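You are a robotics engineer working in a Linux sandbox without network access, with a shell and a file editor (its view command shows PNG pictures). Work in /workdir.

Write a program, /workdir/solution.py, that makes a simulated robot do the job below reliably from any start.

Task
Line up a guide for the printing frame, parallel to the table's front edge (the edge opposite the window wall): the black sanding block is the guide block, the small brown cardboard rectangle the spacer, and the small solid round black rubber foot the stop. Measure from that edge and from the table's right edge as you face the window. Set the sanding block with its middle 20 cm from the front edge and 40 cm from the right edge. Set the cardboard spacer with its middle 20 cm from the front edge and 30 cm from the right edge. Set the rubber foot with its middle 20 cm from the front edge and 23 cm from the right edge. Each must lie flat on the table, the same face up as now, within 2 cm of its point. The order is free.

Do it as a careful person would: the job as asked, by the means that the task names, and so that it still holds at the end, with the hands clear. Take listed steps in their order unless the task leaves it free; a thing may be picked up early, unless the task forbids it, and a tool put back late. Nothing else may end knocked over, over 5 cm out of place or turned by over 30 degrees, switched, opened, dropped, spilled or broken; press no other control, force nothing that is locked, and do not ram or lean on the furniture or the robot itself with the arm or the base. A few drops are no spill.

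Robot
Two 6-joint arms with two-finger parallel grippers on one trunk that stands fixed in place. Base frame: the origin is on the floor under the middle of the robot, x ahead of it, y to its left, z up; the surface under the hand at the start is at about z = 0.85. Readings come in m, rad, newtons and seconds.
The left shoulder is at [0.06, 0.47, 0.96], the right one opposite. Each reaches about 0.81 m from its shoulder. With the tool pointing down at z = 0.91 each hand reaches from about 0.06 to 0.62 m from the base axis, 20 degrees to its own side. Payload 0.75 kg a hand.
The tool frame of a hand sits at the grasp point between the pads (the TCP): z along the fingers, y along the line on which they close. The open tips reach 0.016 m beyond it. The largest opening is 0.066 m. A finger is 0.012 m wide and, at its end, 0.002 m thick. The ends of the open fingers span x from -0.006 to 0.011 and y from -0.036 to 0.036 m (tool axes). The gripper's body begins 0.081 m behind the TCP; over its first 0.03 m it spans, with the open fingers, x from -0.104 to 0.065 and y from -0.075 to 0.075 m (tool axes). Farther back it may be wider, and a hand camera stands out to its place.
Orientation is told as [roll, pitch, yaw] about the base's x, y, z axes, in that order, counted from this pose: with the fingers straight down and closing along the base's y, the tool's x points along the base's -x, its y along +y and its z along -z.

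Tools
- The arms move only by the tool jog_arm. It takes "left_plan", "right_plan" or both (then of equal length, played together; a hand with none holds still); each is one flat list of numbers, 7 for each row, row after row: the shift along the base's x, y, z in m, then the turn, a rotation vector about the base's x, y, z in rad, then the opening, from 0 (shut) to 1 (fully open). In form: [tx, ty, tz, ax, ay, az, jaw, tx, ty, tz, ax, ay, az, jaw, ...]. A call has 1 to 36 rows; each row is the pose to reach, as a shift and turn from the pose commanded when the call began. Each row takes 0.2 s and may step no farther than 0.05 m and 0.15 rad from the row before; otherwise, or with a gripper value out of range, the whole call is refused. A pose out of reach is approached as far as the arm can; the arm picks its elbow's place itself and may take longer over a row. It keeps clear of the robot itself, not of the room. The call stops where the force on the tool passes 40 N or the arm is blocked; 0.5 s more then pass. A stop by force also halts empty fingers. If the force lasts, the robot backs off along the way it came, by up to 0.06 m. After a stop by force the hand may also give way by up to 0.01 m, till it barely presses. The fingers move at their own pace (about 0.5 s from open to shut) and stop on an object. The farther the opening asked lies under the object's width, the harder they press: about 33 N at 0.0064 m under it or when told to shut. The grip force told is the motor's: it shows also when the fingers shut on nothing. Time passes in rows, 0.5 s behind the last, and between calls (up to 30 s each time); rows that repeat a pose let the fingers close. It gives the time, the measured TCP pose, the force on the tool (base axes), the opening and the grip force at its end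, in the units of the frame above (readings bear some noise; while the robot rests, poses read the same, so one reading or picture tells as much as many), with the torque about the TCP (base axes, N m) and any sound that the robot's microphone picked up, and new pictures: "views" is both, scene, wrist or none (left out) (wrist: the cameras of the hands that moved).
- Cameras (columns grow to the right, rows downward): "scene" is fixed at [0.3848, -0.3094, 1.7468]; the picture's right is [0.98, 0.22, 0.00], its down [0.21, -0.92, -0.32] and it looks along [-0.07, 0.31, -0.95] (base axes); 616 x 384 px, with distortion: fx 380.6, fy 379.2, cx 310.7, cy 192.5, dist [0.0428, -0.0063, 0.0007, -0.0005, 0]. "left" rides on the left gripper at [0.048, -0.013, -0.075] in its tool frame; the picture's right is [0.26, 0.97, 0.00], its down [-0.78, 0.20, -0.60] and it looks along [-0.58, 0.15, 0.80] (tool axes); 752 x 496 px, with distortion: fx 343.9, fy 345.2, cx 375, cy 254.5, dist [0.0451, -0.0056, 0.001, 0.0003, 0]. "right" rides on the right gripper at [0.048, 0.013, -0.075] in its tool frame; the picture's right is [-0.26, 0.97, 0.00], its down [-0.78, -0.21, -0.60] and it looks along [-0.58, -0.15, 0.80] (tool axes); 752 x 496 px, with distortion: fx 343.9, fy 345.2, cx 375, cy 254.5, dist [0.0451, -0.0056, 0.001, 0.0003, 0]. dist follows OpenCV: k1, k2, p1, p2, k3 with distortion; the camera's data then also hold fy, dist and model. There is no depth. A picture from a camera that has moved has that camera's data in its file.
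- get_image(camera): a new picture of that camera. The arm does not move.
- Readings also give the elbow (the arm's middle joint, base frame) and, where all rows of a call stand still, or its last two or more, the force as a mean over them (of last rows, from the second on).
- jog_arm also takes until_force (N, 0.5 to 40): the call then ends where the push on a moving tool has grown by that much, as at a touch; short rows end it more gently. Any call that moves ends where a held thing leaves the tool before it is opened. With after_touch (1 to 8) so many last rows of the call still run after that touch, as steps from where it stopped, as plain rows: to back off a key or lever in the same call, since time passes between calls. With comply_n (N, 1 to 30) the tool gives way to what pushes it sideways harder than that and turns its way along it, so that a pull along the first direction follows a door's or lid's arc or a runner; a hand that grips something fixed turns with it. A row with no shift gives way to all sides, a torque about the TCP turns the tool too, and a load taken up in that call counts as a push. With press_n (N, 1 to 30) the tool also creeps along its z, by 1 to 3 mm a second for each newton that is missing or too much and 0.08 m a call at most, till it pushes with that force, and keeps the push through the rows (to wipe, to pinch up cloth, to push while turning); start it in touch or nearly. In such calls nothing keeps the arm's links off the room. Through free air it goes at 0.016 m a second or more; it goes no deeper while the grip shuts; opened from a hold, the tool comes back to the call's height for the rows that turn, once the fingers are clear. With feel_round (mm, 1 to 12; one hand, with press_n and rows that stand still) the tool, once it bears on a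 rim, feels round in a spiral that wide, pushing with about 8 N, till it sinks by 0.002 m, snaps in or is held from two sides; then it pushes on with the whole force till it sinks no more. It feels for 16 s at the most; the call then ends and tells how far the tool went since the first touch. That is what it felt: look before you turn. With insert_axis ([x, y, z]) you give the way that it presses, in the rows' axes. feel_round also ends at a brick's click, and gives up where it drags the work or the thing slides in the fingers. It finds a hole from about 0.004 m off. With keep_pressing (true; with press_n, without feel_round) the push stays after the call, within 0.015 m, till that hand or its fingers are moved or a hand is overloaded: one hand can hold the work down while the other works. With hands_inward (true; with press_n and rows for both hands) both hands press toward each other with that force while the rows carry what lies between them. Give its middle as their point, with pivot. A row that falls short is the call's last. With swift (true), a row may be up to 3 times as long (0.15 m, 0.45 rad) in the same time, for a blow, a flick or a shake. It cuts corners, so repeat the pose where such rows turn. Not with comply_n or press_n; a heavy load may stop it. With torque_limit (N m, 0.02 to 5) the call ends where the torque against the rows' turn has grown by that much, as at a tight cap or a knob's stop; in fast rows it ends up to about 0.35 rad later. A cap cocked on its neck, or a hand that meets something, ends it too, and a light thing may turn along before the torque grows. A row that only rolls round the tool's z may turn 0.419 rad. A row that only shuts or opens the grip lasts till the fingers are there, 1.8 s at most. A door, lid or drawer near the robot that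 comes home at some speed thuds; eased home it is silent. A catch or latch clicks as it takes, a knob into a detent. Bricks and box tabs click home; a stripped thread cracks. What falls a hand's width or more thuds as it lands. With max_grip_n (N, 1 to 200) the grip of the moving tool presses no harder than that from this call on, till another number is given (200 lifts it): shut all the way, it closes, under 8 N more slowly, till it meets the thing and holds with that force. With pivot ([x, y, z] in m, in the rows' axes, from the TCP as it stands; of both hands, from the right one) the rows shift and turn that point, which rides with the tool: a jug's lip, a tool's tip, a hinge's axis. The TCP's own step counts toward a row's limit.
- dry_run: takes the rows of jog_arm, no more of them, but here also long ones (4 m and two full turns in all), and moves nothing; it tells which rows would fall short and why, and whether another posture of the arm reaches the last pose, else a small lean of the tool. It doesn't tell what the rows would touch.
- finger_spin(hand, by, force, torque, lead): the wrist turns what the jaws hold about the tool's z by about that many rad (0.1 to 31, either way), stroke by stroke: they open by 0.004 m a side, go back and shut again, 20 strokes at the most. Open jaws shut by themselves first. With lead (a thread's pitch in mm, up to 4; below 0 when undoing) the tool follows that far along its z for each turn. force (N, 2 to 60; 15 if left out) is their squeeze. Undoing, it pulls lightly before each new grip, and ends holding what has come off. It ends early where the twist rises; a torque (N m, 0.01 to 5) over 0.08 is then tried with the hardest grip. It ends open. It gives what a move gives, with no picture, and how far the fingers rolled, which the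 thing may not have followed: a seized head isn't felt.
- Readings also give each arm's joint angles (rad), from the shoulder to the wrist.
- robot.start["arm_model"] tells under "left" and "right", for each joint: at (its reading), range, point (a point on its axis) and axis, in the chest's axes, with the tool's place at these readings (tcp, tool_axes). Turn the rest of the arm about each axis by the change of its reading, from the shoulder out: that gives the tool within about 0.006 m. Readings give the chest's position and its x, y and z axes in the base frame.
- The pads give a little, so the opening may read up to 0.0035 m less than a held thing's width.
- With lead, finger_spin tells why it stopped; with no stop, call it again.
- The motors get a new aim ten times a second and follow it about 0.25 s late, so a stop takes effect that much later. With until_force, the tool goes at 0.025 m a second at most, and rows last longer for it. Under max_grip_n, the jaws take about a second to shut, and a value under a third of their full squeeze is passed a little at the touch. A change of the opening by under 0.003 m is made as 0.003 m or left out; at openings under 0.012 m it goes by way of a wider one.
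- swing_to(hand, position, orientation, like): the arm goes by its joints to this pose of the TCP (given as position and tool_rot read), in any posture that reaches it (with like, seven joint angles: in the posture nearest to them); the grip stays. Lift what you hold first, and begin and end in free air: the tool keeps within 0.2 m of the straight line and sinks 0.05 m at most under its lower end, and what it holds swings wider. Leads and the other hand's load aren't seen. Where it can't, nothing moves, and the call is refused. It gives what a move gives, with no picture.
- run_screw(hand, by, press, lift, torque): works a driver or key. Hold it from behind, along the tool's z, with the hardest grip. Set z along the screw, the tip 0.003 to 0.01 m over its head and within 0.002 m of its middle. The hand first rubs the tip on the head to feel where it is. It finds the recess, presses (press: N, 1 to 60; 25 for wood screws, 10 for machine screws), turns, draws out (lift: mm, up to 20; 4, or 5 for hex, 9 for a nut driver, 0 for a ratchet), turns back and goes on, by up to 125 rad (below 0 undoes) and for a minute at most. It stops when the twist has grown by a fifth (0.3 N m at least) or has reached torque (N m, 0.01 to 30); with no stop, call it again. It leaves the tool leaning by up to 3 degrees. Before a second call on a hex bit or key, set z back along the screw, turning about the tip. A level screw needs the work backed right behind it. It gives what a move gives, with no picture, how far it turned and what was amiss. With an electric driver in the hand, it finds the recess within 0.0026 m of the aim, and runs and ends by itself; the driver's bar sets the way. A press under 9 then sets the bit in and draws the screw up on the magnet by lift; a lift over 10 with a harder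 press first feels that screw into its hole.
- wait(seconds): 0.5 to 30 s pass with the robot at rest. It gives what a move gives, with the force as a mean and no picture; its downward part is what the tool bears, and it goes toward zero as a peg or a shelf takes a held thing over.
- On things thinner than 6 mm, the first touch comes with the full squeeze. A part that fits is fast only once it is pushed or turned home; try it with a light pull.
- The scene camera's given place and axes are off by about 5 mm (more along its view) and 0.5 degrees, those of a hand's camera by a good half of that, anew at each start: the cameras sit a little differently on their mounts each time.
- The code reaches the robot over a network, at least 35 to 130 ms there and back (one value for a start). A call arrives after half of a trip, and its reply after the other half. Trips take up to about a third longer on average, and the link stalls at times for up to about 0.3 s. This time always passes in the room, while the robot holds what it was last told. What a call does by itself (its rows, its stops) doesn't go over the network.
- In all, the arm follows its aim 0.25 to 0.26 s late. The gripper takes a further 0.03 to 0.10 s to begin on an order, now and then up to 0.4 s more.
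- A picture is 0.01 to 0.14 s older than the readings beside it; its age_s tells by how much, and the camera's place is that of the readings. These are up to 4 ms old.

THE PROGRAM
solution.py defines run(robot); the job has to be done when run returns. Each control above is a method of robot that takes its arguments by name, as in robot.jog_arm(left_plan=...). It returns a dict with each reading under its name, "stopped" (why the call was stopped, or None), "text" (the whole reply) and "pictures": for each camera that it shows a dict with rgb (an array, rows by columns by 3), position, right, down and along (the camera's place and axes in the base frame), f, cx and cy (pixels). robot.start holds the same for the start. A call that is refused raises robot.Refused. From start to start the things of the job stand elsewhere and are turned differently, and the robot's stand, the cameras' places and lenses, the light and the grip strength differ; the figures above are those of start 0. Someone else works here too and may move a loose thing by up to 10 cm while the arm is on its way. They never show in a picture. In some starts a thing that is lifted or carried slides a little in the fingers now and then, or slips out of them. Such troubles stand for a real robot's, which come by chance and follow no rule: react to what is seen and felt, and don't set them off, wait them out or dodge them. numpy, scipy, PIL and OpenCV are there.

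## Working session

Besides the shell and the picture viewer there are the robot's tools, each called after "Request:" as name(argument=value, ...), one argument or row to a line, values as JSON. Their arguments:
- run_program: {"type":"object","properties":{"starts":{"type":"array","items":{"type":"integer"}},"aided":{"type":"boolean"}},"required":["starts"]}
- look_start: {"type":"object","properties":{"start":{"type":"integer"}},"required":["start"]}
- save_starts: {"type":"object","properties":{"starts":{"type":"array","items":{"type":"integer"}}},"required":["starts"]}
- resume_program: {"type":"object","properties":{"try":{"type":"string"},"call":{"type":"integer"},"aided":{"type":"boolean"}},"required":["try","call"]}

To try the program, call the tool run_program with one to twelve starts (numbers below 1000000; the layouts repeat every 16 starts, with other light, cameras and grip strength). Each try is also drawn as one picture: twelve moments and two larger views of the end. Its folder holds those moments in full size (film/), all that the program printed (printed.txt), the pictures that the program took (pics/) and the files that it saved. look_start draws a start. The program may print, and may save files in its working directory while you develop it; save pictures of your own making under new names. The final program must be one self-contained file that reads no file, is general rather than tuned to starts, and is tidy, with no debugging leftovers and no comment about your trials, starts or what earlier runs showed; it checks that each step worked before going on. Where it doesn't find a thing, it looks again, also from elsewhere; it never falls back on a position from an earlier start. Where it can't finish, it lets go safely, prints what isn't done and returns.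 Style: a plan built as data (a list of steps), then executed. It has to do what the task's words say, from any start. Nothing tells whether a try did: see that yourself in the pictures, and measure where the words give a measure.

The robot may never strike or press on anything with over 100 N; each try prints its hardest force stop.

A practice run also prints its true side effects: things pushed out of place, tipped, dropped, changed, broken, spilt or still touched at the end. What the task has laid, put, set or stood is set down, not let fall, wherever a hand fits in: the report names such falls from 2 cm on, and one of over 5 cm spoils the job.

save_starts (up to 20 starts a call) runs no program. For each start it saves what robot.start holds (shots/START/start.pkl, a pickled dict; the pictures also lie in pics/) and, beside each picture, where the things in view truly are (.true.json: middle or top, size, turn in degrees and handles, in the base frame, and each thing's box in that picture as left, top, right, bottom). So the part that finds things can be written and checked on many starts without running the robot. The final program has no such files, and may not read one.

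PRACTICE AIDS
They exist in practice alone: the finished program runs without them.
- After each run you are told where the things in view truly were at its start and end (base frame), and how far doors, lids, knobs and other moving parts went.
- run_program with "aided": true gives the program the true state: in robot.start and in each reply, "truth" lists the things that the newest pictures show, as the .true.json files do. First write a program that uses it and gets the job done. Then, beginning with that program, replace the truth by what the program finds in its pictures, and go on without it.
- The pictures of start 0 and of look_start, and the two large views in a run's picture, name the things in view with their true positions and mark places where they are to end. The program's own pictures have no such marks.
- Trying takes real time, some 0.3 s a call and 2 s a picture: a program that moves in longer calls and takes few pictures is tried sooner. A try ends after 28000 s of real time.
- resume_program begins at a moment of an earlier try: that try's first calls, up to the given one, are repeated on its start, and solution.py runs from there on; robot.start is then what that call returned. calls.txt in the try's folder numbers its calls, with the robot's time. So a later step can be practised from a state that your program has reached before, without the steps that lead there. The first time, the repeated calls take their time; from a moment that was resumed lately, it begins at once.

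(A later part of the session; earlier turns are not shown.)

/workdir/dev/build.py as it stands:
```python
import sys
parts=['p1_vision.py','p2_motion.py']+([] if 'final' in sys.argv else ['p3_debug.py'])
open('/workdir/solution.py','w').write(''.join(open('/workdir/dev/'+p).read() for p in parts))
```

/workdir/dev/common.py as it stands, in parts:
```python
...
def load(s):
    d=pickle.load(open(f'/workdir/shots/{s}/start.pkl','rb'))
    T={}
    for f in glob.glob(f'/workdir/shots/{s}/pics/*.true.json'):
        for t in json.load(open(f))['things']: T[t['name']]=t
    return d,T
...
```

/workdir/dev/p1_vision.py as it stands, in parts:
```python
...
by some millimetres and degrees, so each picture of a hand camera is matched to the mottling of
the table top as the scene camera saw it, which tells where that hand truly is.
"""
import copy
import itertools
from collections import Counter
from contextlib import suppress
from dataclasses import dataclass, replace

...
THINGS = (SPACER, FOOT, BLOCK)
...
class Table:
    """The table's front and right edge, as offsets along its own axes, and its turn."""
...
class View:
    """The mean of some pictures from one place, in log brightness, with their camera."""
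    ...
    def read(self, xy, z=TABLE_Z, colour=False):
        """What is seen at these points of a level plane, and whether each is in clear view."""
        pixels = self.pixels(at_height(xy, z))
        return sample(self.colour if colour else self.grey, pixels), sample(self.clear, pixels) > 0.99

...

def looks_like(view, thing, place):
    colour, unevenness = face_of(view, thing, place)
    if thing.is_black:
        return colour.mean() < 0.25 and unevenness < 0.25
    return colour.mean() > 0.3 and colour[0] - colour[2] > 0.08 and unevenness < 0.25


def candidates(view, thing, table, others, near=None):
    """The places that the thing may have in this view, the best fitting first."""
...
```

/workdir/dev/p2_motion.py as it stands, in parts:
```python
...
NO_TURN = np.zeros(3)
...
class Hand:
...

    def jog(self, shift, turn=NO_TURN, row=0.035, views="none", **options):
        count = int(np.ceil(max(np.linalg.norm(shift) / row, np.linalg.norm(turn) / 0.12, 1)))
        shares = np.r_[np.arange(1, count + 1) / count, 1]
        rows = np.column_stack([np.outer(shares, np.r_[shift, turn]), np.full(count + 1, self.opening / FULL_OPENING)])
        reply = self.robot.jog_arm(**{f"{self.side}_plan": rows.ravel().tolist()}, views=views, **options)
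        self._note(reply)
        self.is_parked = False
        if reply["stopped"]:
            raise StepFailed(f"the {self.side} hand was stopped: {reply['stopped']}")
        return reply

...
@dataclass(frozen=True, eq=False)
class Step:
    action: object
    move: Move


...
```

```bash
cd /workdir/runs && for s in 0 11; do echo == $s; grep -A4 "^PLAN" 011_start$s/trace.txt | cut -c1-120 | head -5; grep -B12 -A6 "^FAILED" 011_start$s/trace.txt | cut -c1-200; done; python /workdir/dev/summ.py 011 | head -4
```

```text
== 0
PLAN 0.1s 
  rubber foot right head 45 lean 32 [ 358. -321.] -> [ 451. -126.] cost 15.0 c0 
  sanding block left head -87 lean 32 [332.  47.] -> [450.  44.] cost 18.4 c0 
  cardboard spacer right head 1 lean 32 [344. -43.] -> [450. -56.] cost 18.9 c0
STEP view_target rubber foot
STEP grip sanding block
    69 t 114.7 l cmd [  6.  -90.5 -36.2] [ 0.5  1.7 -3.6] -> p [328.5  49.8 939.8] [ -0.1 -29.6 -90.8] F [-9.5 11.9 -0.8] gap 66.1 gf 0.1  
    70 t 115.7 l cmd [ 2.8 -3.2 -9.1] [-0.6 -0.7 -0.1] -> p [333.8  44.4 934.9] [  1.1 -30.6 -91.4] F [-0.7  3.2  4.5] gap 66.1 gf 0.0  
    71 t 116.8 l cmd [-2.5  2.2  0. ] [ 0.4  0.3 -0.1] -> p [332.9  44.3 934.6] [  1.2 -30.6 -91.8] F [ 2.  -4.   3.1] gap 66.1 gf 0.0  
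    72 t 117.8 l cmd [-1.6  2.3  0. ] [0.4 0.4 0.3] -> p [331.5  46.  933.5] [  0.3 -30.1 -91. ] F [ 1.9 -3.5  1.5] gap 66.1 gf 0.1  
    73 t 118.8 l cmd [ -0.1   0.4 -12. ] [-0.1 -0.3 -0.1] -> p [330.9  47.2 926. ] [  0.9 -30.4 -91.4] F [ 2.5 -2.9  6. ] gap 66.1 gf 0.0  
    74 t 119.8 l cmd [  0.3  -0.4 -12. ] [ 0.1  0.1 -0. ] -> p [331.1  47.2 914.6] [  0.6 -30.  -91.3] F [ 2.6 -2.   6.4] gap 66.1 gf 0.0  
    75 t 120.9 l cmd [  0.1  -0.4 -12. ] [-0.2 -0.  -0. ] -> p [331.6  45.5 904.8] [  0.9 -30.7 -91.6] F [ 1.9 -1.8  9.5] gap 65.8 gf 0.1  
    76 t 121.9 l cmd [-0.2  0.8 -9.2] [0.3 0.1 0.1] -> p [331.9  45.3 903.2] [  1.1 -31.1 -91.7] F [-2.4  3.5 14.8] gap 65.5 gf 0.1  
    77 t 122.9 l cmd [-0.4  0.9 -8.6] [0.6 0.2 0.1] -> p [332.1  44.6 902.2] [  1.6 -31.3 -91.7] F [-3.   6.7 20.5] gap 65.0 gf 0.1  
    78 t 123.9 l cmd [0. 0. 6.] [0. 0. 0.] -> p [331.9  44.5 902.5] [  1.7 -31.3 -91.8] F [-5.6  6.4 12.4] gap 65.5 gf 0.0  
   LOWERED left 20.8 raw 19.4 xy [-0.6  2.1] rot [ 1.1  0.8 -0.1]
FAILED the fingers met something over the sanding block
    79 t 124.9 l cmd [ 0.  0. 15.] [-0.  0.  0.] -> p [330.4  45.3 904.6] [  0.9 -30.1 -91.8] F [-4.2  3.2  2. ] gap 66.1 gf 0.1  
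    80 t 125.9 l cmd [ 1.5 -0.8 15. ] [-1.2 -0.7  0.4] -> p [329.6  46.1 905.9] [  0.3 -29.9 -91. ] F [-0.9 -0.9 -5.6] gap 66.1 gf 0.1  
    81 t 126.9 l cmd [ 2.3 -1.6 15. ] [-1.4 -1.2 -0.1] -> p [330.8  46.3 913.6] [  1.  -30.4 -91. ] F [ 3.7 -5.2 -7.8] gap 66.1 gf 0.1  
    82 t 128.0 l cmd [ 1.1 -1.8 15. ] [-0.9 -0.6 -0.4] -> p [332.3  45.8 925.9] [  1.3 -30.8 -91.6] F [-2.2  0.6 -9.8] gap 66.1 gf 0.1  
    83 t 129.4 l cmd [-0.4 -1.3 42.7] [-0.5 -0.3  0. ] -> p [333.6  42.3 968.5] [  1.5 -31.6 -91.9] F [-1.8  1.5 -9.4] gap 66.1 gf 0.1  
    84 t 133.4 l cmd [-33.6 537.7 111.5] [24.2 25.6 88.9] -> p [ 301.1  577.3 1101.4] [ 1.8 -1.8 -1.1] F [ -8.6  -5.4 -10.1] gap 66.1 gf 0.0  
== 11
PLAN 0.2s 
  cardboard spacer left head 1 lean 32 [339. 109.] -> [451.  53.] cost 15.7 c0 
  rubber foot right head 45 lean 32 [326.  -1.] -> [451. -17.] cost 14.8 c0 
  sanding block left head -90 lean 32 [354. 315.] -> [452. 153.] cost 18.9 c0
STEP view_target cardboard spacer
   119 t 184.9 l cmd [0. 0. 0.] [0. 0. 0.] -> p [348.3 398.8 972. ] [  3.2 -27.8 -89.9] F [0.2 1.7 6.9] gap 66.0 gf 0.1  
      truth ('sandin', array([352., 303., 870.]), -90.0, 0) ('cardbo', array([451.,  44., 852.]), -89.0, 0) ('rubber', array([452., -25., 856.]), 109.0, 0)
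   MATCH close 0.86 [-4.   1.7 -1.7] [5.8 6.4 6.7] at [348.3 398.8 972. ] 0.1s
   CAND sanding block wrist [('0.88', array([358.5, 315.5]), -88.9), ('0.79', array([351.5, 314. ]), -88.6), ('0.63', array([382., 346.]), 8.0)] 0.4s
STEP grip sanding block
   120 t 186.8 l cmd [  4.4 -90.5 -30.6] [-0.3  1.   1.2] -> p [351.6 311.4 938.1] [  1.7 -28.1 -88.2] F [-3.7  1.2  4.4] gap 66.0 gf 0.1  
   121 t 187.8 l cmd [  1.1  -3.1 -12.7] [ 0.  -0.3  0.2] -> p [354.3 308.4 928.5] [  2.2 -28.1 -87.9] F [2.4 1.7 7.5] gap 66.0 gf 0.0  
   122 t 188.9 l cmd [ -1.1  -0.1 -12. ] [ 0.   0.  -0.2] -> p [352.  308.6 915.6] [  2.3 -28.1 -87.9] F [1.7 0.4 7. ] gap 66.0 gf 0.0  
   123 t 189.9 l cmd [  0.5  -0.2 -12. ] [ 0.   0.1 -0.3] -> p [351.6 308.1 903.7] [  2.2 -27.9 -88.4] F [ 2.9 -0.1  6.2] gap 66.0 gf 0.2  
   124 t 190.9 l cmd [  0.8   0.1 -10.9] [-0.1  0.   0.1] -> p [354.9 303.8 900.7] [  2.2 -29.3 -87.4] F [ 2.   1.2 18.9] gap 66.0 gf 0.2  
   125 t 192.0 l cmd [0. 0. 6.] [0. 0. 0.] -> p [352.9 304.3 900.7] [  1.6 -29.  -87.1] F [-1.   2.5  9. ] gap 66.0 gf 0.0  
   LOWERED left 24.3 raw 17.6 xy [-0.2  4. ] rot [ 0.9 -0.4 -0.9]
FAILED the fingers met something over the sanding block
   126 t 193.0 l cmd [ 0.  0. 15.] [ 0.  0. -0.] -> p [349.3 307.4 901.7] [  0.  -28.  -87.2] F [-0.5 -1.1 -7.7] gap 66.0 gf 0.0  
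   127 t 194.0 l cmd [ 3.6 -3.1 15. ] [-0.9 -1.5  0.9] -> p [352.7 305.1 913. ] [  1.3 -28.7 -87.3] F [ 0.5  0.1 -9.7] gap 66.0 gf 0.1  
   128 t 195.0 l cmd [ 0.2 -0.8 15. ] [-0.3 -0.3  0.4] -> p [353.2 303.1 928.4] [  1.8 -28.7 -86.9] F [ -0.1   0.9 -10.2] gap 66.0 gf 0.1  
   129 t 196.3 l cmd [-0.3  1.2 34.9] [-0.3  0.1 -0.3] -> p [352.8 301.7 963.9] [  1.3 -29.1 -87. ] F [  0.4  -2.5 -10.1] gap 66.0 gf 0.1  
   130 t 199.9 l cmd [-52.8 278.3 116.1] [21.  24.2 84.6] -> p [ 302.3  581.2 1089.8] [ 1.5 -0.4 -1.5] F [-10.3  -5.1  -9.9] gap 66.0 gf 0.1  
      truth ('sandin', array([302., 348., 870.]), -88.0, 0) ('cardbo', array([451.,  44., 852.]), -89.0, 0) ('rubber', array([452., -25., 856.]), 109.0, 0)
   0 like 0.52 moves 4 true [4. 3.] [4. 4.] [ 2. -3.] seen [0. 2.] [2. 2.] [-4. -6.] left [ 1.  8. 21. -1.  3.  1.  1.] r[-1.2  1.6  3.2] l[-0.6 -3.1  3.7] Fmax 20
        FAILED the fingers met something over the sanding block
  11 like 0.72 moves 4 true [1. 4.] [2. 5.] [1. 1.] seen [1. 2.] [0. 4.] [-3.  1.] left [-2.  7. -1. -1. 24. -0. -4.] l[-4.7  0.5  1.6] r[ 2.   2.7 -1.3] Fmax 19
        FAILED the fingers met something over the sanding block
```

```bash
cd /workdir/runs && grep -E "truth|FAILED|^STEP (grip|set)|LOWERED|CAND sanding block wrist" 011_start0/trace.txt | cut -c1-190 | uniq | head -40; echo; grep -A22 "STEP grip rubber" 011_start0/trace.txt | cut -c1-170
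```

```text
      truth ('sandin', array([335.,  47., 870.]), -90.0, 0) ('cardbo', array([345., -45., 852.]), -90.0, 0) ('rubber', array([ 361., -325.,  856.]), 51.0, 0)
STEP grip rubber foot
   LOWERED left 0.7 raw 1.7 xy [-0.3  1. ] rot [ 0.5 -0.2  0.6]
STEP set_down rubber foot
   LOWERED left 7.6 raw 8.8 xy [-0.2 -1.9] rot [-0.3 -0.1 -0.2]
      truth ('sandin', array([335.,  47., 870.]), -90.0, 0) ('cardbo', array([345., -45., 852.]), -90.0, 0) ('rubber', array([ 454., -126.,  856.]), 52.0, 0)
   CAND sanding block wrist [('0.92', array([330. ,  47.5]), -90.3), ('0.92', array([330. ,  47.5]), -90.6), ('0.92', array([330. ,  47.5]), -90.6)] 0.4s
STEP grip sanding block
   LOWERED left 20.8 raw 19.4 xy [-0.6  2.1] rot [ 1.1  0.8 -0.1]
FAILED the fingers met something over the sanding block
      truth ('sandin', array([385.,  60., 870.]), -93.0, 0) ('cardbo', array([345., -45., 852.]), -90.0, 0) ('rubber', array([ 454., -126.,  856.]), 52.0, 0)
STEP grip cardboard spacer
   LOWERED left -0.7 raw 0.6 xy [ 0.8 -0.8] rot [ 0.3  0.3 -0.8]
STEP set_down cardboard spacer
   LOWERED left 2.7 raw 0.4 xy [-1.9 -0.9] rot [-0.1  0.5 -0.2]
      truth ('sandin', array([385.,  60., 870.]), -93.0, 0) ('cardbo', array([454., -57., 852.]), -90.0, 0) ('rubber', array([ 454., -126.,  856.]), 52.0, 0)
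   CAND sanding block wrist [('0.88', array([381.5,  65. ]), -91.7), ('0.88', array([381.5,  65. ]), -91.7), ('0.60', array([384.5,  44.5]), -90.6)] 0.4s
STEP grip sanding block
   LOWERED left 1.2 raw -2.8 xy [-0.1 -0.1] rot [ 0.4 -0.   0. ]
STEP set_down sanding block
   LOWERED left 1.0 raw -1.8 xy [-0.2  0.6] rot [ 0.5  0.1 -0.2]
      truth ('sandin', array([452.,  37., 870.]), -90.0, 0) ('cardbo', array([454., -57., 852.]), -90.0, 0) ('rubber', array([ 454., -126.,  856.]), 52.0, 0)

STEP grip rubber foot
    20 t  45.7 r cmd [ 66.8  62.9 -28. ] [-0.   0.7 -0.4] -> p [ 356.8 -333.4  930.5] [  1.9 -33.2  41.2] F [-9.6 -3.9 -0.1] gap 66.1 gf 0.1  
    21 t  46.7 r cmd [  2.3   2.9 -26.5] [ 0.2 -0.4 -0.5] -> p [ 362.9 -329.1  908.4] [  1.6 -34.   40.7] F [ 1.9 -2.   6.9] gap 66.1 gf 0.0  
    22 t  47.8 r cmd [-3.8 -1.4  0. ] [-0.1  0.4  0.2] -> p [ 359.  -330.   904.8] [  1.9 -33.4  40.7] F [ 7.  -0.9  0. ] gap 66.1 gf 0.1  
    23 t  48.8 r cmd [  0.1  -0.3 -12. ] [ 0.1 -0.2  0. ] -> p [ 358.1 -329.6  897.8] [  1.7 -34.1  40.8] F [ 0.3 -0.6  7.2] gap 66.1 gf 0.0  
    24 t  49.8 r cmd [  0.7  -0.6 -11.1] [-0.2  0.2  0. ] -> p [ 359.8 -329.5  886.3] [  1.9 -34.   41. ] F [1.3 0.1 5.9] gap 66.1 gf 0.1  
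    25 t  51.3 r cmd [-0.5 -0.7 -6.5] [-0.2  0.1 -0.2] -> p [ 357.8 -331.5  879.2] [  1.7 -33.5  40.7] F [-2.8 -0.4  1.6] gap 66.1 gf 0.1  
    26 t  52.3 r cmd [ 0.9  0.7 -3.7] [ 0.1 -0.1  0.1] -> p [ 357.8 -330.4  874.3] [  2.1 -33.3  40.5] F [-3.4 -1.2  4.8] gap 66.1 gf 0.1  
    27 t  53.4 r cmd [ 0.9 -0.1 -3. ] [ 0.  -0.3  0.1] -> p [ 360.6 -329.8  873.1] [  1.7 -34.1  41.1] F [0.3 1.1 5.8] gap 66.1 gf 0.0  
    28 t  54.4 r cmd [-1.1 -0.5 -3. ] [-0.2  0.2 -0.2] -> p [ 360.8 -331.7  870.5] [  1.3 -33.9  40.9] F [ 0.3 -4.   5.6] gap 66.1 gf 0.0  
    29 t  55.4 r cmd [-1.2  0.9 -3. ] [0.1 0.3 0.1] -> p [ 360.8 -331.6  870.4] [  1.3 -34.   41. ] F [-3.9 -7.1 14.2] gap 65.8 gf 0.1  
    30 t  56.4 r cmd [0. 0. 6.] [0. 0. 0.] -> p [ 359.4 -331.5  870.7] [  1.5 -33.2  40.4] F [ 5.9  0.9 -2.5] gap 66.1 gf 0.1  
   LOWERED left 0.7 raw 1.7 xy [-0.3  1. ] rot [ 0.5 -0.2  0.6]
    31 t  58.8 r cmd [0. 0. 0.] [0. 0. 0.] -> p [ 358.5 -331.3  870.8] [  1.7 -33.1  40.8] F [ 4.9 -2.   2.5] gap 36.5 gf 13.8  
STEP carry rubber foot
    32 t  59.8 r cmd [0.  0.  6.6] [-0. -0.  0.] -> p [ 356.1 -332.2  870.7] [  1.8 -32.2  40.5] F [ 3.3  0.7 -7.5] gap 36.5 gf 13.7  
    33 t  60.8 r cmd [2.4 0.9 6.7] [ 0.5 -0.8  0.2] -> p [ 355.2 -330.3  875. ] [  2.6 -32.5  40.3] F [ 1.   2.4 -9.4] gap 36.5 gf 13.4  
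    34 t  61.8 r cmd [12.5 17.8  6.8] [ 0.3 -1.2  0.1] -> p [ 369.2 -312.2  889.1] [  1.5 -35.   41.3] F [-9.2 -5.2  2.4] gap 36.5 gf 13.8  
    35 t  62.9 r cmd [ 7.  17.7 -7.3] [-0.6  1.4 -0.2] -> p [ 376.1 -296.5  881.8] [  1.9 -33.3  40.8] F [-8.8 -6.   2.3] gap 36.5 gf 13.8  
    36 t  63.9 r cmd [ 8.7 20.   0.1] [0.4 0.1 0.1] -> p [ 384.5 -276.   881.9] [  2.1 -33.6  40.8] F [-7.7 -7.2  2.3] gap 36.5 gf 13.5  
    37 t  64.9 r cmd [ 8.9 17.5 -0. ] [0.1 0.3 0.1] -> p [ 395.3 -258.9  881.2] [  2.5 -33.5  40.5] F [-9.4 -6.4  1.5] gap 36.5 gf 13.9  
    38 t  65.9 r cmd [ 6.7 18.4  0.7] [0.1 0.2 0.3] -> p [ 402.  -240.3  881.4] [  2.7 -33.5  40.8] F [-9.2 -5.8 -0.4] gap 36.5 gf 13.8  
    39 t  66.9 r cmd [ 8.5 17.8  0.5] [ 0.   0.2 -0.1] -> p [ 409.8 -222.3  882.8] [  2.8 -33.4  40.8] F [-9.7 -6.3  1.3] gap 36.5 gf 14.3  
```

```bash
cd /workdir/dev && python - <<'EOF'
v=open('p1_vision.py').read(); p=open('p2_motion.py').read()
def sub(s,a,b):
    assert s.count(a)==1,(s.count(a),a)
    return s.replace(a,b)
v=sub(v,'from collections import Counter\n','from collections import Counter\nfrom collections.abc import Callable\n')
p=sub(p,'''class Step:
    action: object
''','''class Step:
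    """One entry of the plan: an action, which raises StepFailed if it does not work, and its move."""
    action: Callable
''')
v=sub(v,'''the table top as the scene camera saw it, which tells where that hand truly is.
"""''','''the table top as the scene camera saw it, which tells where that hand truly is.

The job is planned as a list of steps, each of which checks its own result. After a step that
fails, the hands let go and withdraw, and the table is surveyed and the rest planned anew.
"""''')
p=sub(p,'''    def jog(self, shift, turn=NO_TURN, row=0.035, views="none", **options):
''','''    def jog(self, shift, turn=NO_TURN, row=0.035, views="none", **options):
        """Shifts and turns the hand in even rows of at most the given length, then rests for a row."""
''')
v=sub(v,'''def looks_like(view, thing, place):
''','''def looks_like(view, thing, place):
    """Whether the face inside the outline is plain and of the thing's colour."""
''')
open('p1_vision.py','w').write(v); open('p2_motion.py','w').write(p)
EOF
python build.py final && cd /workdir && python - <<'EOF'
import ast,re,collections
s=open('solution.py').read(); t=ast.parse(s)
used=collections.Counter()
for n in ast.walk(t):
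    if isinstance(n,ast.Name) and isinstance(n.ctx,ast.Load): used[n.id]+=1
    if isinstance(n,ast.Attribute) and isinstance(n.ctx,ast.Load): used[n.attr]+=1
defs=set()
for n in ast.walk(t):
    if isinstance(n,(ast.FunctionDef,ast.ClassDef)): defs.add(n.name)
    if isinstance(n,ast.Name) and isinstance(n.ctx,ast.Store): defs.add(n.id)
    if isinstance(n,ast.Attribute) and isinstance(n.ctx,ast.Store): defs.add(n.attr)
    if isinstance(n,ast.alias): defs.add((n.asname or n.name).split('.')[0])
    if isinstance(n,ast.arg): defs.add(n.arg)
print('unused',[d for d in defs if not used[d]])
print('lines',s.count('\n'),'longest',max(map(len,s.split('\n'))))
print('suspicious',re.findall(r'\bopen\(|pickle|truth|trace|\.load|imread|imwrite',s))
import solution
EOF
rm -rf /workdir/__pycache__; grep -n "^LEANS" solution.py; sed -n '/^# -* the job/,$p' solution.py; md5sum solution.py
```

```text
unused ['run', '__init__', '_']
lines 1108 longest 120
suspicious []
37:LEANS = np.radians([0, 8, 16, 24, 32])
# ---------------------------------------------------------------- the job

def carry_out(work, plan):
    for step in plan:
        try:
            step.action(work, step.move)
        except StepFailed:
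            work.setbacks[step.move.kind] += 1
            raise


def things_astray(work, tolerance):
    """The things that are not known to lie at their goals."""
    known = work.places if work.is_measured else {}
    return [thing for thing in THINGS
            if thing not in known or not is_at(thing, known[thing], work.table.goal(thing), tolerance)]


def withdraw(work):
    """Lets go and takes both hands clear."""
    for hand in work.hands.values():
        for _ in range(3):
            with suppress(StepFailed, work.robot.Refused):
                hand.park()
        if not hand.is_parked:
            print(f"Not done: the {hand.side} hand has not got clear.")


def run(robot):
    """Surveys, plans and acts until a survey finds all in place; each new plan allows a little more error."""
    work = Workplace(robot)
    for attempt in range(MOST_PLANS + 1):
        try:
            work.survey()
            astray = things_astray(work, min(0.007 + 0.001 * attempt, 0.013))
            if not astray or attempt == MOST_PLANS:
                break
            carry_out(work, make_plan(work, [thing for thing in astray if thing in work.places]))
        except (StepFailed, robot.Refused) as failure:
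            print(f"Looking again: {failure}")
    withdraw(work)
    for thing in things_astray(work, TOLERANCE):
        print(f"Not done: the {thing.name} is not known to lie at its point.")
fb0f232b53030ea67b888549e79cc7ad  solution.py
```

Request:
run_program(
  starts=[1008,1009,1010,1011,1012,1013,1014,1015,1016,1017,1018,1019],
)

```text
start 1008: the program ran to its end; ended at 259 s after 189 calls; force stops 0; side effects: none; picture: runs/012_start1008/film.png
truly, at the start (base frame, m): sanding block middle [0.335, 0.047, 0.87], turned -90.0 degrees; work table middle [0.915, 0.404, 0.425], turned -90.0 degrees; cardboard spacer middle [0.345, -0.045, 0.852], turned -90.0 degrees; rubber foot middle [0.361, -0.325, 0.856], turned 51.0 degrees
truly, at the end (base frame, m): sanding block middle [0.451, 0.035, 0.87], turned -91.0 degrees; work table middle [0.915, 0.404, 0.425], turned -90.0 degrees; cardboard spacer middle [0.449, -0.06, 0.852], turned -89.0 degrees; rubber foot middle [0.452, -0.13, 0.856], turned 52.0 degrees; squeegee middle [0.594, 0.449, 0.861], turned -86.0 degrees; long tape strip middle [0.589, 0.735, 0.857], its own corners [[0.559, 0.873, 0.86], [0.572, 0.599, 0.883], [0.619, 0.599, 0.874], [0.607, 0.874, 0.864]], 100% lying open; short tape strip middle [0.647, 0.67, 0.855], its own corners [[0.637, 0.726, 0.851], [0.632, 0.617, 0.866], [0.656, 0.616, 0.863], [0.661, 0.724, 0.852]], 100% lying open; release paper middle [0.636, 0.735, 0.859], its own corners [[0.545, 0.886, 0.863], [0.56, 0.584, 0.893], [0.726, 0.584, 0.862], [0.713, 0.886, 0.887]], 100% lying open
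Looking again: the fingers missed the rubber foot

start 1009: the program ran to its end; ended at 282 s after 197 calls; force stops 0; side effects: none; picture: runs/012_start1009/film.png
truly, at the start (base frame, m): sanding block middle [0.266, 0.292, 0.87], turned -90.0 degrees; work table middle [0.865, 0.504, 0.425], turned -90.0 degrees; cardboard spacer middle [0.276, 0.099, 0.852], turned -90.0 degrees; rubber foot middle [0.248, -0.159, 0.856], turned 60.0 degrees; squeegee middle [0.544, 0.55, 0.861], turned -86.0 degrees
truly, at the end (base frame, m): sanding block middle [0.398, 0.132, 0.87], turned -90.0 degrees; work table middle [0.865, 0.504, 0.425], turned -90.0 degrees; cardboard spacer middle [0.399, 0.038, 0.852], turned -89.0 degrees; rubber foot middle [0.399, -0.035, 0.856], turned 60.0 degrees; squeegee middle [0.544, 0.55, 0.861], turned -86.0 degrees
Looking again: the fingers missed the rubber foot

start 1010: the program ran to its end; ended at 217 s after 160 calls; force stops 0; side effects: none; picture: runs/012_start1010/film.png
truly, at the start (base frame, m): sanding block middle [0.275, 0.101, 0.87], turned -90.0 degrees; work table middle [0.865, 0.454, 0.425], turned -90.0 degrees; cardboard spacer middle [0.282, -0.041, 0.852], turned -90.0 degrees; rubber foot middle [0.307, -0.226, 0.856], turned -123.0 degrees; printing screen middle [0.7, -0.023, 0.859], turned -77.0 degrees; clear tape strip middle [0.725, -0.123, 0.852], its own corners [[0.605, -0.127, 0.852], [0.616, -0.174, 0.852], [0.845, -0.118, 0.852], [0.834, -0.071, 0.852]], 100% lying open
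truly, at the end (base frame, m): sanding block middle [0.399, 0.083, 0.87], turned -90.0 degrees; work table middle [0.865, 0.454, 0.425], turned -90.0 degrees; cardboard spacer middle [0.399, -0.013, 0.852], turned -90.0 degrees; rubber foot middle [0.399, -0.084, 0.856], turned -123.0 degrees; squeegee middle [0.544, 0.499, 0.861], turned -86.0 degrees

start 1011: the program ran to its end; ended at 264 s after 191 calls; force stops 0; side effects: none; picture: runs/012_start1011/film.png
truly, at the start (base frame, m): sanding block middle [0.296, 0.213, 0.87], turned -90.0 degrees; work table middle [0.865, 0.454, 0.425], turned -90.0 degrees; cardboard spacer middle [0.315, -0.06, 0.852], turned -90.0 degrees; rubber foot middle [0.282, -0.152, 0.856], turned -70.0 degrees
truly, at the end (base frame, m): sanding block middle [0.398, 0.087, 0.87], turned -91.0 degrees; work table middle [0.865, 0.454, 0.425], turned -90.0 degrees; cardboard spacer middle [0.398, -0.016, 0.852], turned -91.0 degrees; rubber foot middle [0.401, -0.084, 0.856], turned -73.0 degrees; squeegee middle [0.544, 0.499, 0.861], turned -86.0 degrees; long tape strip middle [0.539, 0.785, 0.857], its own corners [[0.509, 0.923, 0.86], [0.522, 0.649, 0.883], [0.569, 0.649, 0.874], [0.557, 0.924, 0.864]], 100% lying open; short tape strip middle [0.597, 0.72, 0.855], its own corners [[0.587, 0.776, 0.851], [0.582, 0.667, 0.866], [0.606, 0.666, 0.863], [0.611, 0.774, 0.852]], 100% lying open; release paper middle [0.586, 0.785, 0.859], its own corners [[0.495, 0.936, 0.863], [0.51, 0.634, 0.893], [0.676, 0.634, 0.862], [0.663, 0.936, 0.887]], 100% lying open; short tape strip middle [0.638, 0.72, 0.852], its own corners [[0.618, 0.772, 0.852], [0.636, 0.665, 0.86], [0.659, 0.668, 0.857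], [0.642, 0.776, 0.852]], 100% lying open
Looking again: the fingers missed the rubber foot

start 1012: the program ran to its end; ended at 225 s after 161 calls; force stops 0; side effects: none; picture: runs/012_start1012/film.png
truly, at the start (base frame, m): sanding block middle [0.27, 0.137, 0.87], turned -90.0 degrees; work table middle [0.865, 0.454, 0.425], turned -90.0 degrees; cardboard spacer middle [0.28, -0.062, 0.852], turned -90.0 degrees; rubber foot middle [0.261, -0.238, 0.856], turned 16.0 degrees; printing screen middle [0.7, -0.023, 0.859], turned -77.0 degrees
truly, at the end (base frame, m): sanding block middle [0.398, 0.084, 0.87], turned -90.0 degrees; work table middle [0.865, 0.454, 0.425], turned -90.0 degrees; cardboard spacer middle [0.4, -0.014, 0.852], turned -89.0 degrees; rubber foot middle [0.399, -0.084, 0.856], turned 16.0 degrees; squeegee middle [0.544, 0.499, 0.861], turned -86.0 degrees

start 1013: the program ran to its end; ended at 230 s after 165 calls; force stops 0; side effects: none; picture: runs/012_start1013/film.png
truly, at the start (base frame, m): sanding block middle [0.265, 0.112, 0.87], turned -90.0 degrees; work table middle [0.865, 0.404, 0.425], turned -90.0 degrees; cardboard spacer middle [0.278, 0.019, 0.852], turned -90.0 degrees; rubber foot middle [0.283, -0.189, 0.856], turned 110.0 degrees; printing screen middle [0.7, -0.072, 0.859], turned -77.0 degrees; clear tape strip middle [0.725, -0.172, 0.852], its own corners [[0.605, -0.177, 0.852], [0.616, -0.224, 0.852], [0.845, -0.168, 0.852], [0.834, -0.121, 0.852]], 100% lying open
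truly, at the end (base frame, m): sanding block middle [0.402, 0.038, 0.87], turned -90.0 degrees; work table middle [0.865, 0.404, 0.425], turned -90.0 degrees; cardboard spacer middle [0.399, -0.059, 0.852], turned -90.0 degrees; rubber foot middle [0.404, -0.127, 0.856], turned 109.0 degrees

start 1014: the program ran to its end; ended at 262 s after 183 calls; force stops 0; side effects: none; picture: runs/012_start1014/film.png
truly, at the start (base frame, m): sanding block middle [0.285, 0.094, 0.87], turned -90.0 degrees; work table middle [0.865, 0.454, 0.425], turned -90.0 degrees; cardboard spacer middle [0.29, -0.021, 0.852], turned -90.0 degrees; rubber foot middle [0.268, -0.121, 0.856], turned 4.0 degrees; printing screen middle [0.7, -0.022, 0.859], turned -77.0 degrees
truly, at the end (base frame, m): sanding block middle [0.396, 0.083, 0.87], turned -90.0 degrees; work table middle [0.865, 0.454, 0.425], turned -90.0 degrees; cardboard spacer middle [0.398, -0.017, 0.852], turned -89.0 degrees; rubber foot middle [0.399, -0.085, 0.856], turned 0.0 degrees; squeegee middle [0.544, 0.5, 0.861], turned -86.0 degrees; long tape strip middle [0.539, 0.785, 0.857], its own corners [[0.509, 0.923, 0.86], [0.522, 0.649, 0.883], [0.569, 0.649, 0.874], [0.557, 0.925, 0.864]], 100% lying open; release paper middle [0.585, 0.785, 0.859], its own corners [[0.495, 0.936, 0.863], [0.509, 0.634, 0.893], [0.676, 0.634, 0.862], [0.662, 0.937, 0.887]], 100% lying open
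Looking again: the fingers missed the rubber foot

start 1015: the program ran to its end; ended at 218 s after 164 calls; force stops 0; side effects: none; picture: runs/012_start1015/film.png
truly, at the start (base frame, m): sanding block middle [0.306, 0.204, 0.87], turned -90.0 degrees; work table middle [0.865, 0.454, 0.425], turned -90.0 degrees; cardboard spacer middle [0.288, -0.082, 0.852], turned -90.0 degrees; rubber foot middle [0.272, -0.144, 0.856], turned 69.0 degrees
truly, at the end (base frame, m): sanding block middle [0.403, 0.079, 0.87], turned -92.0 degrees; work table middle [0.865, 0.454, 0.425], turned -90.0 degrees; cardboard spacer middle [0.398, -0.017, 0.852], turned -90.0 degrees; rubber foot middle [0.395, -0.083, 0.856], turned 69.0 degrees

start 1016: the program ran to its end; ended at 221 s after 159 calls; force stops 0; side effects: none; picture: runs/012_start1016/film.png
truly, at the start (base frame, m): sanding block middle [0.261, 0.214, 0.87], turned -90.0 degrees; work table middle [0.865, 0.454, 0.425], turned -90.0 degrees; cardboard spacer middle [0.278, -0.069, 0.852], turned -90.0 degrees; rubber foot middle [0.284, -0.15, 0.856], turned -87.0 degrees; squeegee middle [0.544, 0.499, 0.861], turned -86.0 degrees
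truly, at the end (base frame, m): sanding block middle [0.401, 0.086, 0.87], turned -90.0 degrees; work table middle [0.865, 0.454, 0.425], turned -90.0 degrees; cardboard spacer middle [0.401, -0.012, 0.852], turned -90.0 degrees; rubber foot middle [0.397, -0.083, 0.856], turned -87.0 degrees; squeegee middle [0.544, 0.499, 0.861], turned -86.0 degrees; long tape strip middle [0.539, 0.785, 0.857], its own corners [[0.509, 0.923, 0.86], [0.522, 0.649, 0.883], [0.569, 0.649, 0.874], [0.557, 0.924, 0.864]], 100% lying open; short tape strip middle [0.597, 0.72, 0.855], its own corners [[0.587, 0.776, 0.851], [0.582, 0.667, 0.866], [0.606, 0.666, 0.863], [0.611, 0.774, 0.852]], 100% lying open; release paper middle [0.586, 0.785, 0.859], its own corners [[0.495, 0.936, 0.863], [0.51, 0.634, 0.893], [0.676, 0.634, 0.862], [0.663, 0.936, 0.887]], 100% lying open

start 1017: the program ran to its end; ended at 259 s after 188 calls; force stops 0; side effects: none; picture: runs/012_start1017/film.png
truly, at the start (base frame, m): sanding block middle [0.28, 0.092, 0.87], turned -90.0 degrees; work table middle [0.865, 0.454, 0.425], turned -90.0 degrees; cardboard spacer middle [0.298, -0.003, 0.852], turned -90.0 degrees; rubber foot middle [0.301, -0.096, 0.856], turned 23.0 degrees; printing screen middle [0.7, -0.023, 0.859], turned -77.0 degrees
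truly, at the end (base frame, m): sanding block middle [0.401, 0.085, 0.87], turned -91.0 degrees; work table middle [0.865, 0.454, 0.425], turned -90.0 degrees; cardboard spacer middle [0.398, -0.011, 0.852], turned -90.0 degrees; rubber foot middle [0.397, -0.081, 0.856], turned 25.0 degrees
Looking again: the fingers missed the rubber foot

start 1018: the program ran to its end; ended at 316 s after 195 calls; force stops 0; side effects: none; picture: runs/012_start1018/film.png
truly, at the start (base frame, m): sanding block middle [0.276, 0.312, 0.87], turned -90.0 degrees; work table middle [0.865, 0.504, 0.425], turned -90.0 degrees; cardboard spacer middle [0.254, 0.072, 0.852], turned -90.0 degrees; rubber foot middle [0.284, -0.003, 0.856], turned -102.0 degrees; squeegee middle [0.544, 0.55, 0.861], turned -86.0 degrees; cloth tape roll middle [0.705, 0.485, 0.874], turned -90.0 degrees; jar lid middle [0.73, 0.615, 0.936], turned -100.0 degrees
truly, at the end (base frame, m): sanding block middle [0.4, 0.134, 0.87], turned -90.0 degrees; work table middle [0.865, 0.504, 0.425], turned -90.0 degrees; cardboard spacer middle [0.399, 0.037, 0.852], turned -89.0 degrees; rubber foot middle [0.4, -0.034, 0.856], turned -102.0 degrees; squeegee middle [0.544, 0.55, 0.861], turned -86.0 degrees
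Looking again: the table's right edge is not found for sure
Looking again: the table's right edge is not found for sure

start 1019: the program ran to its end; ended at 233 s after 159 calls; force stops 0; side effects: none; picture: runs/012_start1019/film.png
truly, at the start (base frame, m): sanding block middle [0.352, 0.303, 0.87], turned -90.0 degrees; work table middle [0.915, 0.504, 0.425], turned -90.0 degrees; cardboard spacer middle [0.337, 0.099, 0.852], turned -90.0 degrees; rubber foot middle [0.326, -0.013, 0.856], turned 109.0 degrees
truly, at the end (base frame, m): sanding block middle [0.451, 0.132, 0.87], turned -90.0 degrees; work table middle [0.915, 0.504, 0.425], turned -90.0 degrees; cardboard spacer middle [0.447, 0.038, 0.852], turned -90.0 degrees; rubber foot middle [0.451, -0.032, 0.856], turned 109.0 degrees; squeegee middle [0.594, 0.55, 0.861], turned -86.0 degrees
```

```bash
cd /workdir/dev && cp /workdir/solution.py final_v1.py && python build.py && ls /workdir/runs/012_start1018/pics | head -30
```

```text
000_left.json
000_left.png
000_right.json
000_right.png
000_scene.json
000_scene.png
004_scene.json
004_scene.png
005_scene.json
005_scene.png
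006_scene.json
006_scene.png
009_right.json
009_right.png
012_right.json
012_right.png
015_right.json
015_right.png
019_left.json
019_left.png
022_left.json
022_left.png
025_scene.json
025_scene.png
026_scene.json
026_scene.png
027_scene.json
027_scene.png
030_right.json
030_right.png
```

Request:
run_program(
  starts=[1009,1014,1017,1018],
  aided=true,
)

```text
start 1009: the program ran to its end; ended at 270 s after 191 calls; force stops 0; side effects: none; picture: runs/013_start1009/film.png
truly, at the start (base frame, m): sanding block middle [0.266, 0.292, 0.87], turned -90.0 degrees; work table middle [0.865, 0.504, 0.425], turned -90.0 degrees; cardboard spacer middle [0.276, 0.099, 0.852], turned -90.0 degrees; rubber foot middle [0.248, -0.159, 0.856], turned 60.0 degrees; squeegee middle [0.544, 0.55, 0.861], turned -86.0 degrees
truly, at the end (base frame, m): sanding block middle [0.399, 0.133, 0.87], turned -90.0 degrees; work table middle [0.865, 0.504, 0.425], turned -90.0 degrees; cardboard spacer middle [0.398, 0.039, 0.852], turned -90.0 degrees; rubber foot middle [0.403, -0.032, 0.856], turned 60.0 degrees; squeegee middle [0.544, 0.55, 0.861], turned -86.0 degrees
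Looking again: the fingers missed the sanding block

start 1014: the program ran to its end; ended at 266 s after 189 calls; force stops 0; side effects: none; picture: runs/013_start1014/film.png
truly, at the start (base frame, m): sanding block middle [0.285, 0.094, 0.87], turned -90.0 degrees; work table middle [0.865, 0.454, 0.425], turned -90.0 degrees; cardboard spacer middle [0.29, -0.021, 0.852], turned -90.0 degrees; rubber foot middle [0.268, -0.121, 0.856], turned 4.0 degrees; printing screen middle [0.7, -0.022, 0.859], turned -77.0 degrees
truly, at the end (base frame, m): sanding block middle [0.395, 0.082, 0.87], turned -90.0 degrees; work table middle [0.865, 0.454, 0.425], turned -90.0 degrees; cardboard spacer middle [0.399, -0.016, 0.852], turned -89.0 degrees; rubber foot middle [0.399, -0.083, 0.856], turned 2.0 degrees; squeegee middle [0.544, 0.5, 0.861], turned -86.0 degrees; long tape strip middle [0.539, 0.785, 0.857], its own corners [[0.509, 0.923, 0.86], [0.522, 0.649, 0.883], [0.569, 0.649, 0.874], [0.557, 0.925, 0.864]], 100% lying open; release paper middle [0.585, 0.785, 0.859], its own corners [[0.495, 0.936, 0.863], [0.509, 0.634, 0.893], [0.676, 0.634, 0.862], [0.662, 0.937, 0.887]], 100% lying open
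Looking again: the fingers missed the cardboard spacer

start 1017: the program ran to its end; ended at 219 s after 162 calls; force stops 0; side effects: none; picture: runs/013_start1017/film.png
truly, at the start (base frame, m): sanding block middle [0.28, 0.092, 0.87], turned -90.0 degrees; work table middle [0.865, 0.454, 0.425], turned -90.0 degrees; cardboard spacer middle [0.298, -0.003, 0.852], turned -90.0 degrees; rubber foot middle [0.301, -0.096, 0.856], turned 23.0 degrees; printing screen middle [0.7, -0.023, 0.859], turned -77.0 degrees
truly, at the end (base frame, m): sanding block middle [0.4, 0.085, 0.87], turned -91.0 degrees; work table middle [0.865, 0.454, 0.425], turned -90.0 degrees; cardboard spacer middle [0.399, -0.01, 0.852], turned -90.0 degrees; rubber foot middle [0.398, -0.08, 0.856], turned 22.0 degrees

start 1018: the program ran to its end; ended at 311 s after 196 calls; force stops 0; side effects: none; picture: runs/013_start1018/film.png
truly, at the start (base frame, m): sanding block middle [0.276, 0.312, 0.87], turned -90.0 degrees; work table middle [0.865, 0.504, 0.425], turned -90.0 degrees; cardboard spacer middle [0.254, 0.072, 0.852], turned -90.0 degrees; rubber foot middle [0.284, -0.003, 0.856], turned -102.0 degrees; squeegee middle [0.544, 0.55, 0.861], turned -86.0 degrees; cloth tape roll middle [0.705, 0.485, 0.874], turned -90.0 degrees; jar lid middle [0.73, 0.615, 0.936], turned -100.0 degrees
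truly, at the end (base frame, m): sanding block middle [0.402, 0.132, 0.87], turned -90.0 degrees; work table middle [0.865, 0.504, 0.425], turned -90.0 degrees; cardboard spacer middle [0.4, 0.037, 0.852], turned -90.0 degrees; rubber foot middle [0.401, -0.034, 0.856], turned -102.0 degrees; squeegee middle [0.544, 0.55, 0.861], turned -86.0 degrees
Looking again: the table's right edge is not found for sure
Looking again: the table's right edge is not found for sure
```

```bash
cd /workdir/runs && grep -E "RIGHT|FRONT|MATCH" 013_start1018/trace.txt | head -34 | cut -c1-120; cat /workdir/dev/common.py; head -c 900 012_start1018/pics/004_scene.json; echo; sed -n 1,6p 012_start1009/calls.txt | cut -c1-200
```

```text
   FRONT (1.9377047211159066e-18, np.float64(0.19826519668102266))
   RIGHT None
   MATCH far 0.33 [ 2.9 -3.3  3.3] [-16.7 -11.2  -5.3] at [ 279.  -264.7 1049.5] 4.6s
   MATCH far 0.22 [0.6 4.6 4.8] [16.8 -4.3 13. ] at [ 213.7 -333.5 1081.1] 3.9s
   MATCH far 0.66 [1.2 0.5 3.9] [-8.2 -8.3  6. ] at [ 197.5 -104.4 1057.6] 2.1s
   RIGHT -0.2743782639503479
   MATCH far 0.90 [-0.5  3.9 -0.4] [-1.2 -5.9  4.4] at [ 195.5  121.2 1062.7] 2.6s
   RIGHT None
   MATCH far 0.85 [-2.3  3.3 -0.8] [-3.9 -7.6  1. ] at [ 212.3  340.9 1076.1] 1.5s
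   RIGHT None
   FRONT (1.9377047211159066e-18, np.float64(0.19827269941568376))
   RIGHT None
   MATCH far 0.29 [ 1.7 -2.9  3.6] [-16.1  -8.2   0. ] at [ 289.3 -256.  1043.9] 4.1s
   MATCH far 0.25 [0.8 4.9 5.1] [16.2 -9.9 19.4] at [ 221.9 -325.4 1074.6] 2.9s
   MATCH far 0.68 [1.2 0.3 3.9] [-8.1 -7.8  4.4] at [ 208.1  -97.2 1053.3] 1.8s
   RIGHT -0.2764447867870331
   MATCH far 0.90 [-0.4  4.  -0.2] [-1.3 -6.1  3.5] at [ 206.4  131.2 1058.6] 1.7s
   RIGHT None
   MATCH far 0.87 [-2.4  3.3 -0.8] [-3.8 -7.3  0.8] at [ 214.8  342.5 1077.6] 1.5s
   RIGHT None
   FRONT (1.9377047211159066e-18, np.float64(0.19826165020465852))
   RIGHT -0.2741509020328522
   MATCH far 0.86 [1.1 0.3 3.6] [-6.6 -7.   7.5] at [ 289.8 -256.5 1045. ] 2.1s
   RIGHT -0.2760983943939209
   MATCH far 0.77 [-1.8  3.6  0. ] [-2.  -5.4  3. ] at [ 354.2  142.3 1008.9] 1.5s
   MATCH far 0.89 [-1.3  2.9  0.1] [-4.6 -9.8  1.5] at [ 352.8  134.  1006.9] 1.5s
   MATCH far 0.89 [-0.3  3.8  0.3] [-1.8 -5.2 -0.9] at [ 332.1   32.7 1001.4] 1.3s
   MATCH close 0.84 [-0.3  3.8  0.7] [-1.4 -5.5 -0.6] at [336.2  27.7 961.8] 0.1s
   MATCH far 0.80 [0.6 3.8 0.7] [-2.2 -3.2 -0.4] at [186.1  64.2 988.6] 0.7s
   MATCH close 0.78 [0.5 3.4 0.9] [-3.  -3.4 -0.3] at [190.4  64.5 959.4] 0.1s
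   MATCH far 0.89 [1.1 0.1 3.7] [-0.5 -6.4  5.5] at [ 358.9 -126.5  999.2] 1.0s
   MATCH far 0.81 [1.5 0.7 3.8] [ -4.5 -14.8   6.8] at [ 350.7 -122.8 1003. ] 1.0s
   MATCH far 0.83 [ 0.  -0.1  3.4] [-1.5 -9.4  1. ] at [352.6 -81.1 991. ] 0.9s
   MATCH close 0.76 [-0.1 -0.3  3.2] [-1.1 -9.7  1.7] at [353.8 -78.5 961.4] 0.1s
import pickle, json, glob, cv2, numpy as np
def load(s):
    d=pickle.load(open(f'/workdir/shots/{s}/start.pkl','rb'))
    T={}
    for f in glob.glob(f'/workdir/shots/{s}/pics/*.true.json'):
        for t in json.load(open(f))['things']: T[t['name']]=t
    return d,T
def project(p,P):
    P=np.asarray(P,float); d=P-np.asarray(p['position'])
    z=d@np.asarray(p['along']); x=d@np.asarray(p['right'])/z; y=d@np.asarray(p['down'])/z
    k1,k2,p1,p2,k3=p['dist']; r2=x*x+y*y; g=1+k1*r2+k2*r2*r2+k3*r2**3
    xd=x*g+2*p1*x*y+p2*(r2+2*x*x); yd=y*g+p1*(r2+2*y*y)+2*p2*x*y
    u=p['f']*xd+p['cx']; v=p['fy']*yd+p['cy']
    bad=(z<0.01)|(r2>3)
    return np.stack([np.where(bad,-99,u),np.where(bad,-99,v)],-1)
def topview(p,x0,x1,y0,y1,res,z=0.85):
    xs=np.arange(x1,x0,-res); ys=np.arange(y1,y0,-res)
    X,Y=np.meshgrid(xs,ys,indexing='ij')
    uv=project(p,np.stack([X,Y,np.full_like(X,z)],-1)).astype(np.float32)
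    return cv2.remap(p['rgb'],uv[...,0],uv[...,1],cv2.INTER_CUBIC)
def stretch(im,lo=0.45,hi=1.6):
    g=im.mean(2); m=np.median(g[g>0])
    return np.clip((im.astype(np.float32)/m-lo)/(hi-lo)*255,0,255).astype(np.uint8)
def dataset():
    import re
    out=[]
    for f in sorted(glob.glob('/workdir/runs/00[34]_start*/log.pkl'),key=lambda f:int(re.search(r'start(\d+)',f)[1])):
        out.append((int(re.search(r'start(\d+)',f)[1]),f))
    return out
def read(f):
    L=pickle.load(open(f,'rb')); T={}
    for tag,r in L[:4]:
        for t in r.get('truth',[]) or []: T[t['name']]=t
    pics=[r['pictures']['scene'] for tag,r in L if tag=='scene' and 'scene' in r.get('pictures',{})]
    p=dict(pics[0]); p['rgb']=np.mean([q['rgb'].astype(np.float32) for q in pics],0)
    return p,T,L
{"position": [0.0656, 0.3339, 1.7051], "right": [-0.774, -0.6332, 0.0], "down": [-0.5794, 0.7082, -0.4034], "along": [0.2554, -0.3122, -0.915], "f": 462.9, "cx": 310.7, "cy": 192.5, "fy": 461.2, "dist": [0.0428, -0.0063, 0.0007, -0.0005, 0], "model": "radial", "age_s": 0.018}
1 2.8 s jog_arm
2 7.0 s jog_arm
3 7.1 s get_image
4 7.2 s get_image
5 7.3 s get_image
6 12.8 s jog_arm
```

```bash
cd /workdir/dev && cat > runpics.py <<'EOF'
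import sys,glob,json,os,numpy as np,cv2
sys.path.insert(0,'/workdir/dev')
exec(open('/workdir/dev/p1_vision.py').read()+open('/workdir/dev/p2_motion.py').read())
def pic(f):
    p=json.load(open(f[:-4]+'.json')); p['rgb']=cv2.imread(f)[...,::-1].copy(); return p
def scene_groups(d):
    fs=[f for f in sorted(glob.glob(d+'/pics/*_scene.png')) if not os.path.basename(f).startswith('000')]
    return [fs[i:i+3] for i in range(0,len(fs),3)]
def true_table(s):
    return Table(0,0.25 if s%16 in(0,11) else 0.2,{0:-.36,5:-.36,1:-.26,10:-.26,11:-.26,12:-.26,13:-.26}.get(s%16,-.31))
if __name__=='__main__':
  for d in sys.argv[1:]:
    s=int(d.split('start')[1]); print(d)
    for g in scene_groups(d):
        v=View([pic(f) for f in g]); P={}
        for t in THINGS:
            c=candidates(v,t,true_table(s),P)
            if c: P[t]=c[0][1]
        print('  ',os.path.basename(g[0])[:3],*[(t.name.split()[1],(p.xy*1000).round().astype(int).tolist()) for t,p in P.items()])
EOF
cd /workdir/runs && python ../dev/runpics.py 012_start1008 012_start1009 012_start1011 012_start1014 012_start1017
python - <<'EOF'
import cv2,numpy as np
d='/workdir/runs/012_start1018/pics/'
a=cv2.imread(d+'004_scene.png'); b=cv2.imread(d+'009_right.png'); c=cv2.imread(d+'012_right.png'); e=cv2.imread(d+'015_right.png')
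r=lambda im: cv2.resize(im,(616,400))
g=lambda im:(255*(im/255.)**0.7).astype(np.uint8)
cv2.imwrite('/workdir/dev/a.png',g(np.vstack([np.hstack([r(a),r(b)]),np.hstack([r(c),r(e)])])))
EOF
```

```text
012_start1008
   004 ('spacer', [344, -41]) ('foot', [361, -321]) ('block', [332, 50])
   048 ('spacer', [344, -41]) ('foot', [429, -253]) ('block', [332, 50])
   103 ('spacer', [344, -41]) ('foot', [452, -127]) ('block', [332, 50])
   163 ('spacer', [344, -41]) ('foot', [452, -127]) ('block', [447, 39])
   214 ('spacer', [448, -55]) ('foot', [452, -127]) ('block', [447, 39])
   217 ('spacer', [448, -55]) ('foot', [452, -127]) ('block', [448, 39])
012_start1009
   004 ('spacer', [267, 99]) ('foot', [238, -161]) ('block', [257, 295])
   072 ('spacer', [391, 37]) ('foot', [238, -160]) ('block', [257, 295])
   114 ('spacer', [391, 37]) ('foot', [321, -217]) ('block', [257, 295])
   172 ('spacer', [391, 37]) ('foot', [392, -35]) ('block', [257, 295])
   225 ('spacer', [391, 37]) ('foot', [392, -35]) ('block', [390, 136])
   228 ('spacer', [391, 37]) ('foot', [392, -35]) ('block', [390, 136])
012_start1011
   004 ('spacer', [316, -66]) ('foot', [282, -157]) ('block', [297, 209])
   070 ('spacer', [399, -22]) ('foot', [282, -157]) ('block', [297, 209])
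   106 ('spacer', [399, -22]) ('foot', [277, -77]) ('block', [297, 209])
   161 ('spacer', [399, -22]) ('foot', [401, -90]) ('block', [298, 209])
   217 ('spacer', [399, -22]) ('foot', [401, -90]) ('block', [395, 83])
   220 ('spacer', [400, -23]) ('foot', [401, -90]) ('block', [395, 83])
012_start1014
   004 ('spacer', [290, -20]) ('foot', [264, -121]) ('block', [284, 97])
   067 ('spacer', [398, -16]) ('foot', [267, -119]) ('block', [283, 97])
   104 ('spacer', [398, -16]) ('foot', [247, -201]) ('block', [284, 97])
   158 ('spacer', [398, -16]) ('foot', [398, -85]) ('block', [284, 97])
   209 ('spacer', [398, -16]) ('foot', [398, -85]) ('block', [392, 87])
   212 ('spacer', [398, -16]) ('foot', [398, -85]) ('block', [392, 87])
012_start1017
   004 ('spacer', [302, 3]) ('foot', [303, -90]) ('block', [285, 101])
   051 ('spacer', [302, 3]) ('foot', [258, -164]) ('block', [285, 101])
   108 ('spacer', [302, 3]) ('foot', [401, -75]) ('block', [285, 101])
   163 ('spacer', [302, 3]) ('foot', [401, -75]) ('block', [406, 93])
   213 ('spacer', [402, -4]) ('foot', [401, -75]) ('block', [406, 93])
   216 ('spacer', [402, -4]) ('foot', [401, -75]) ('block', [406, 93])
```

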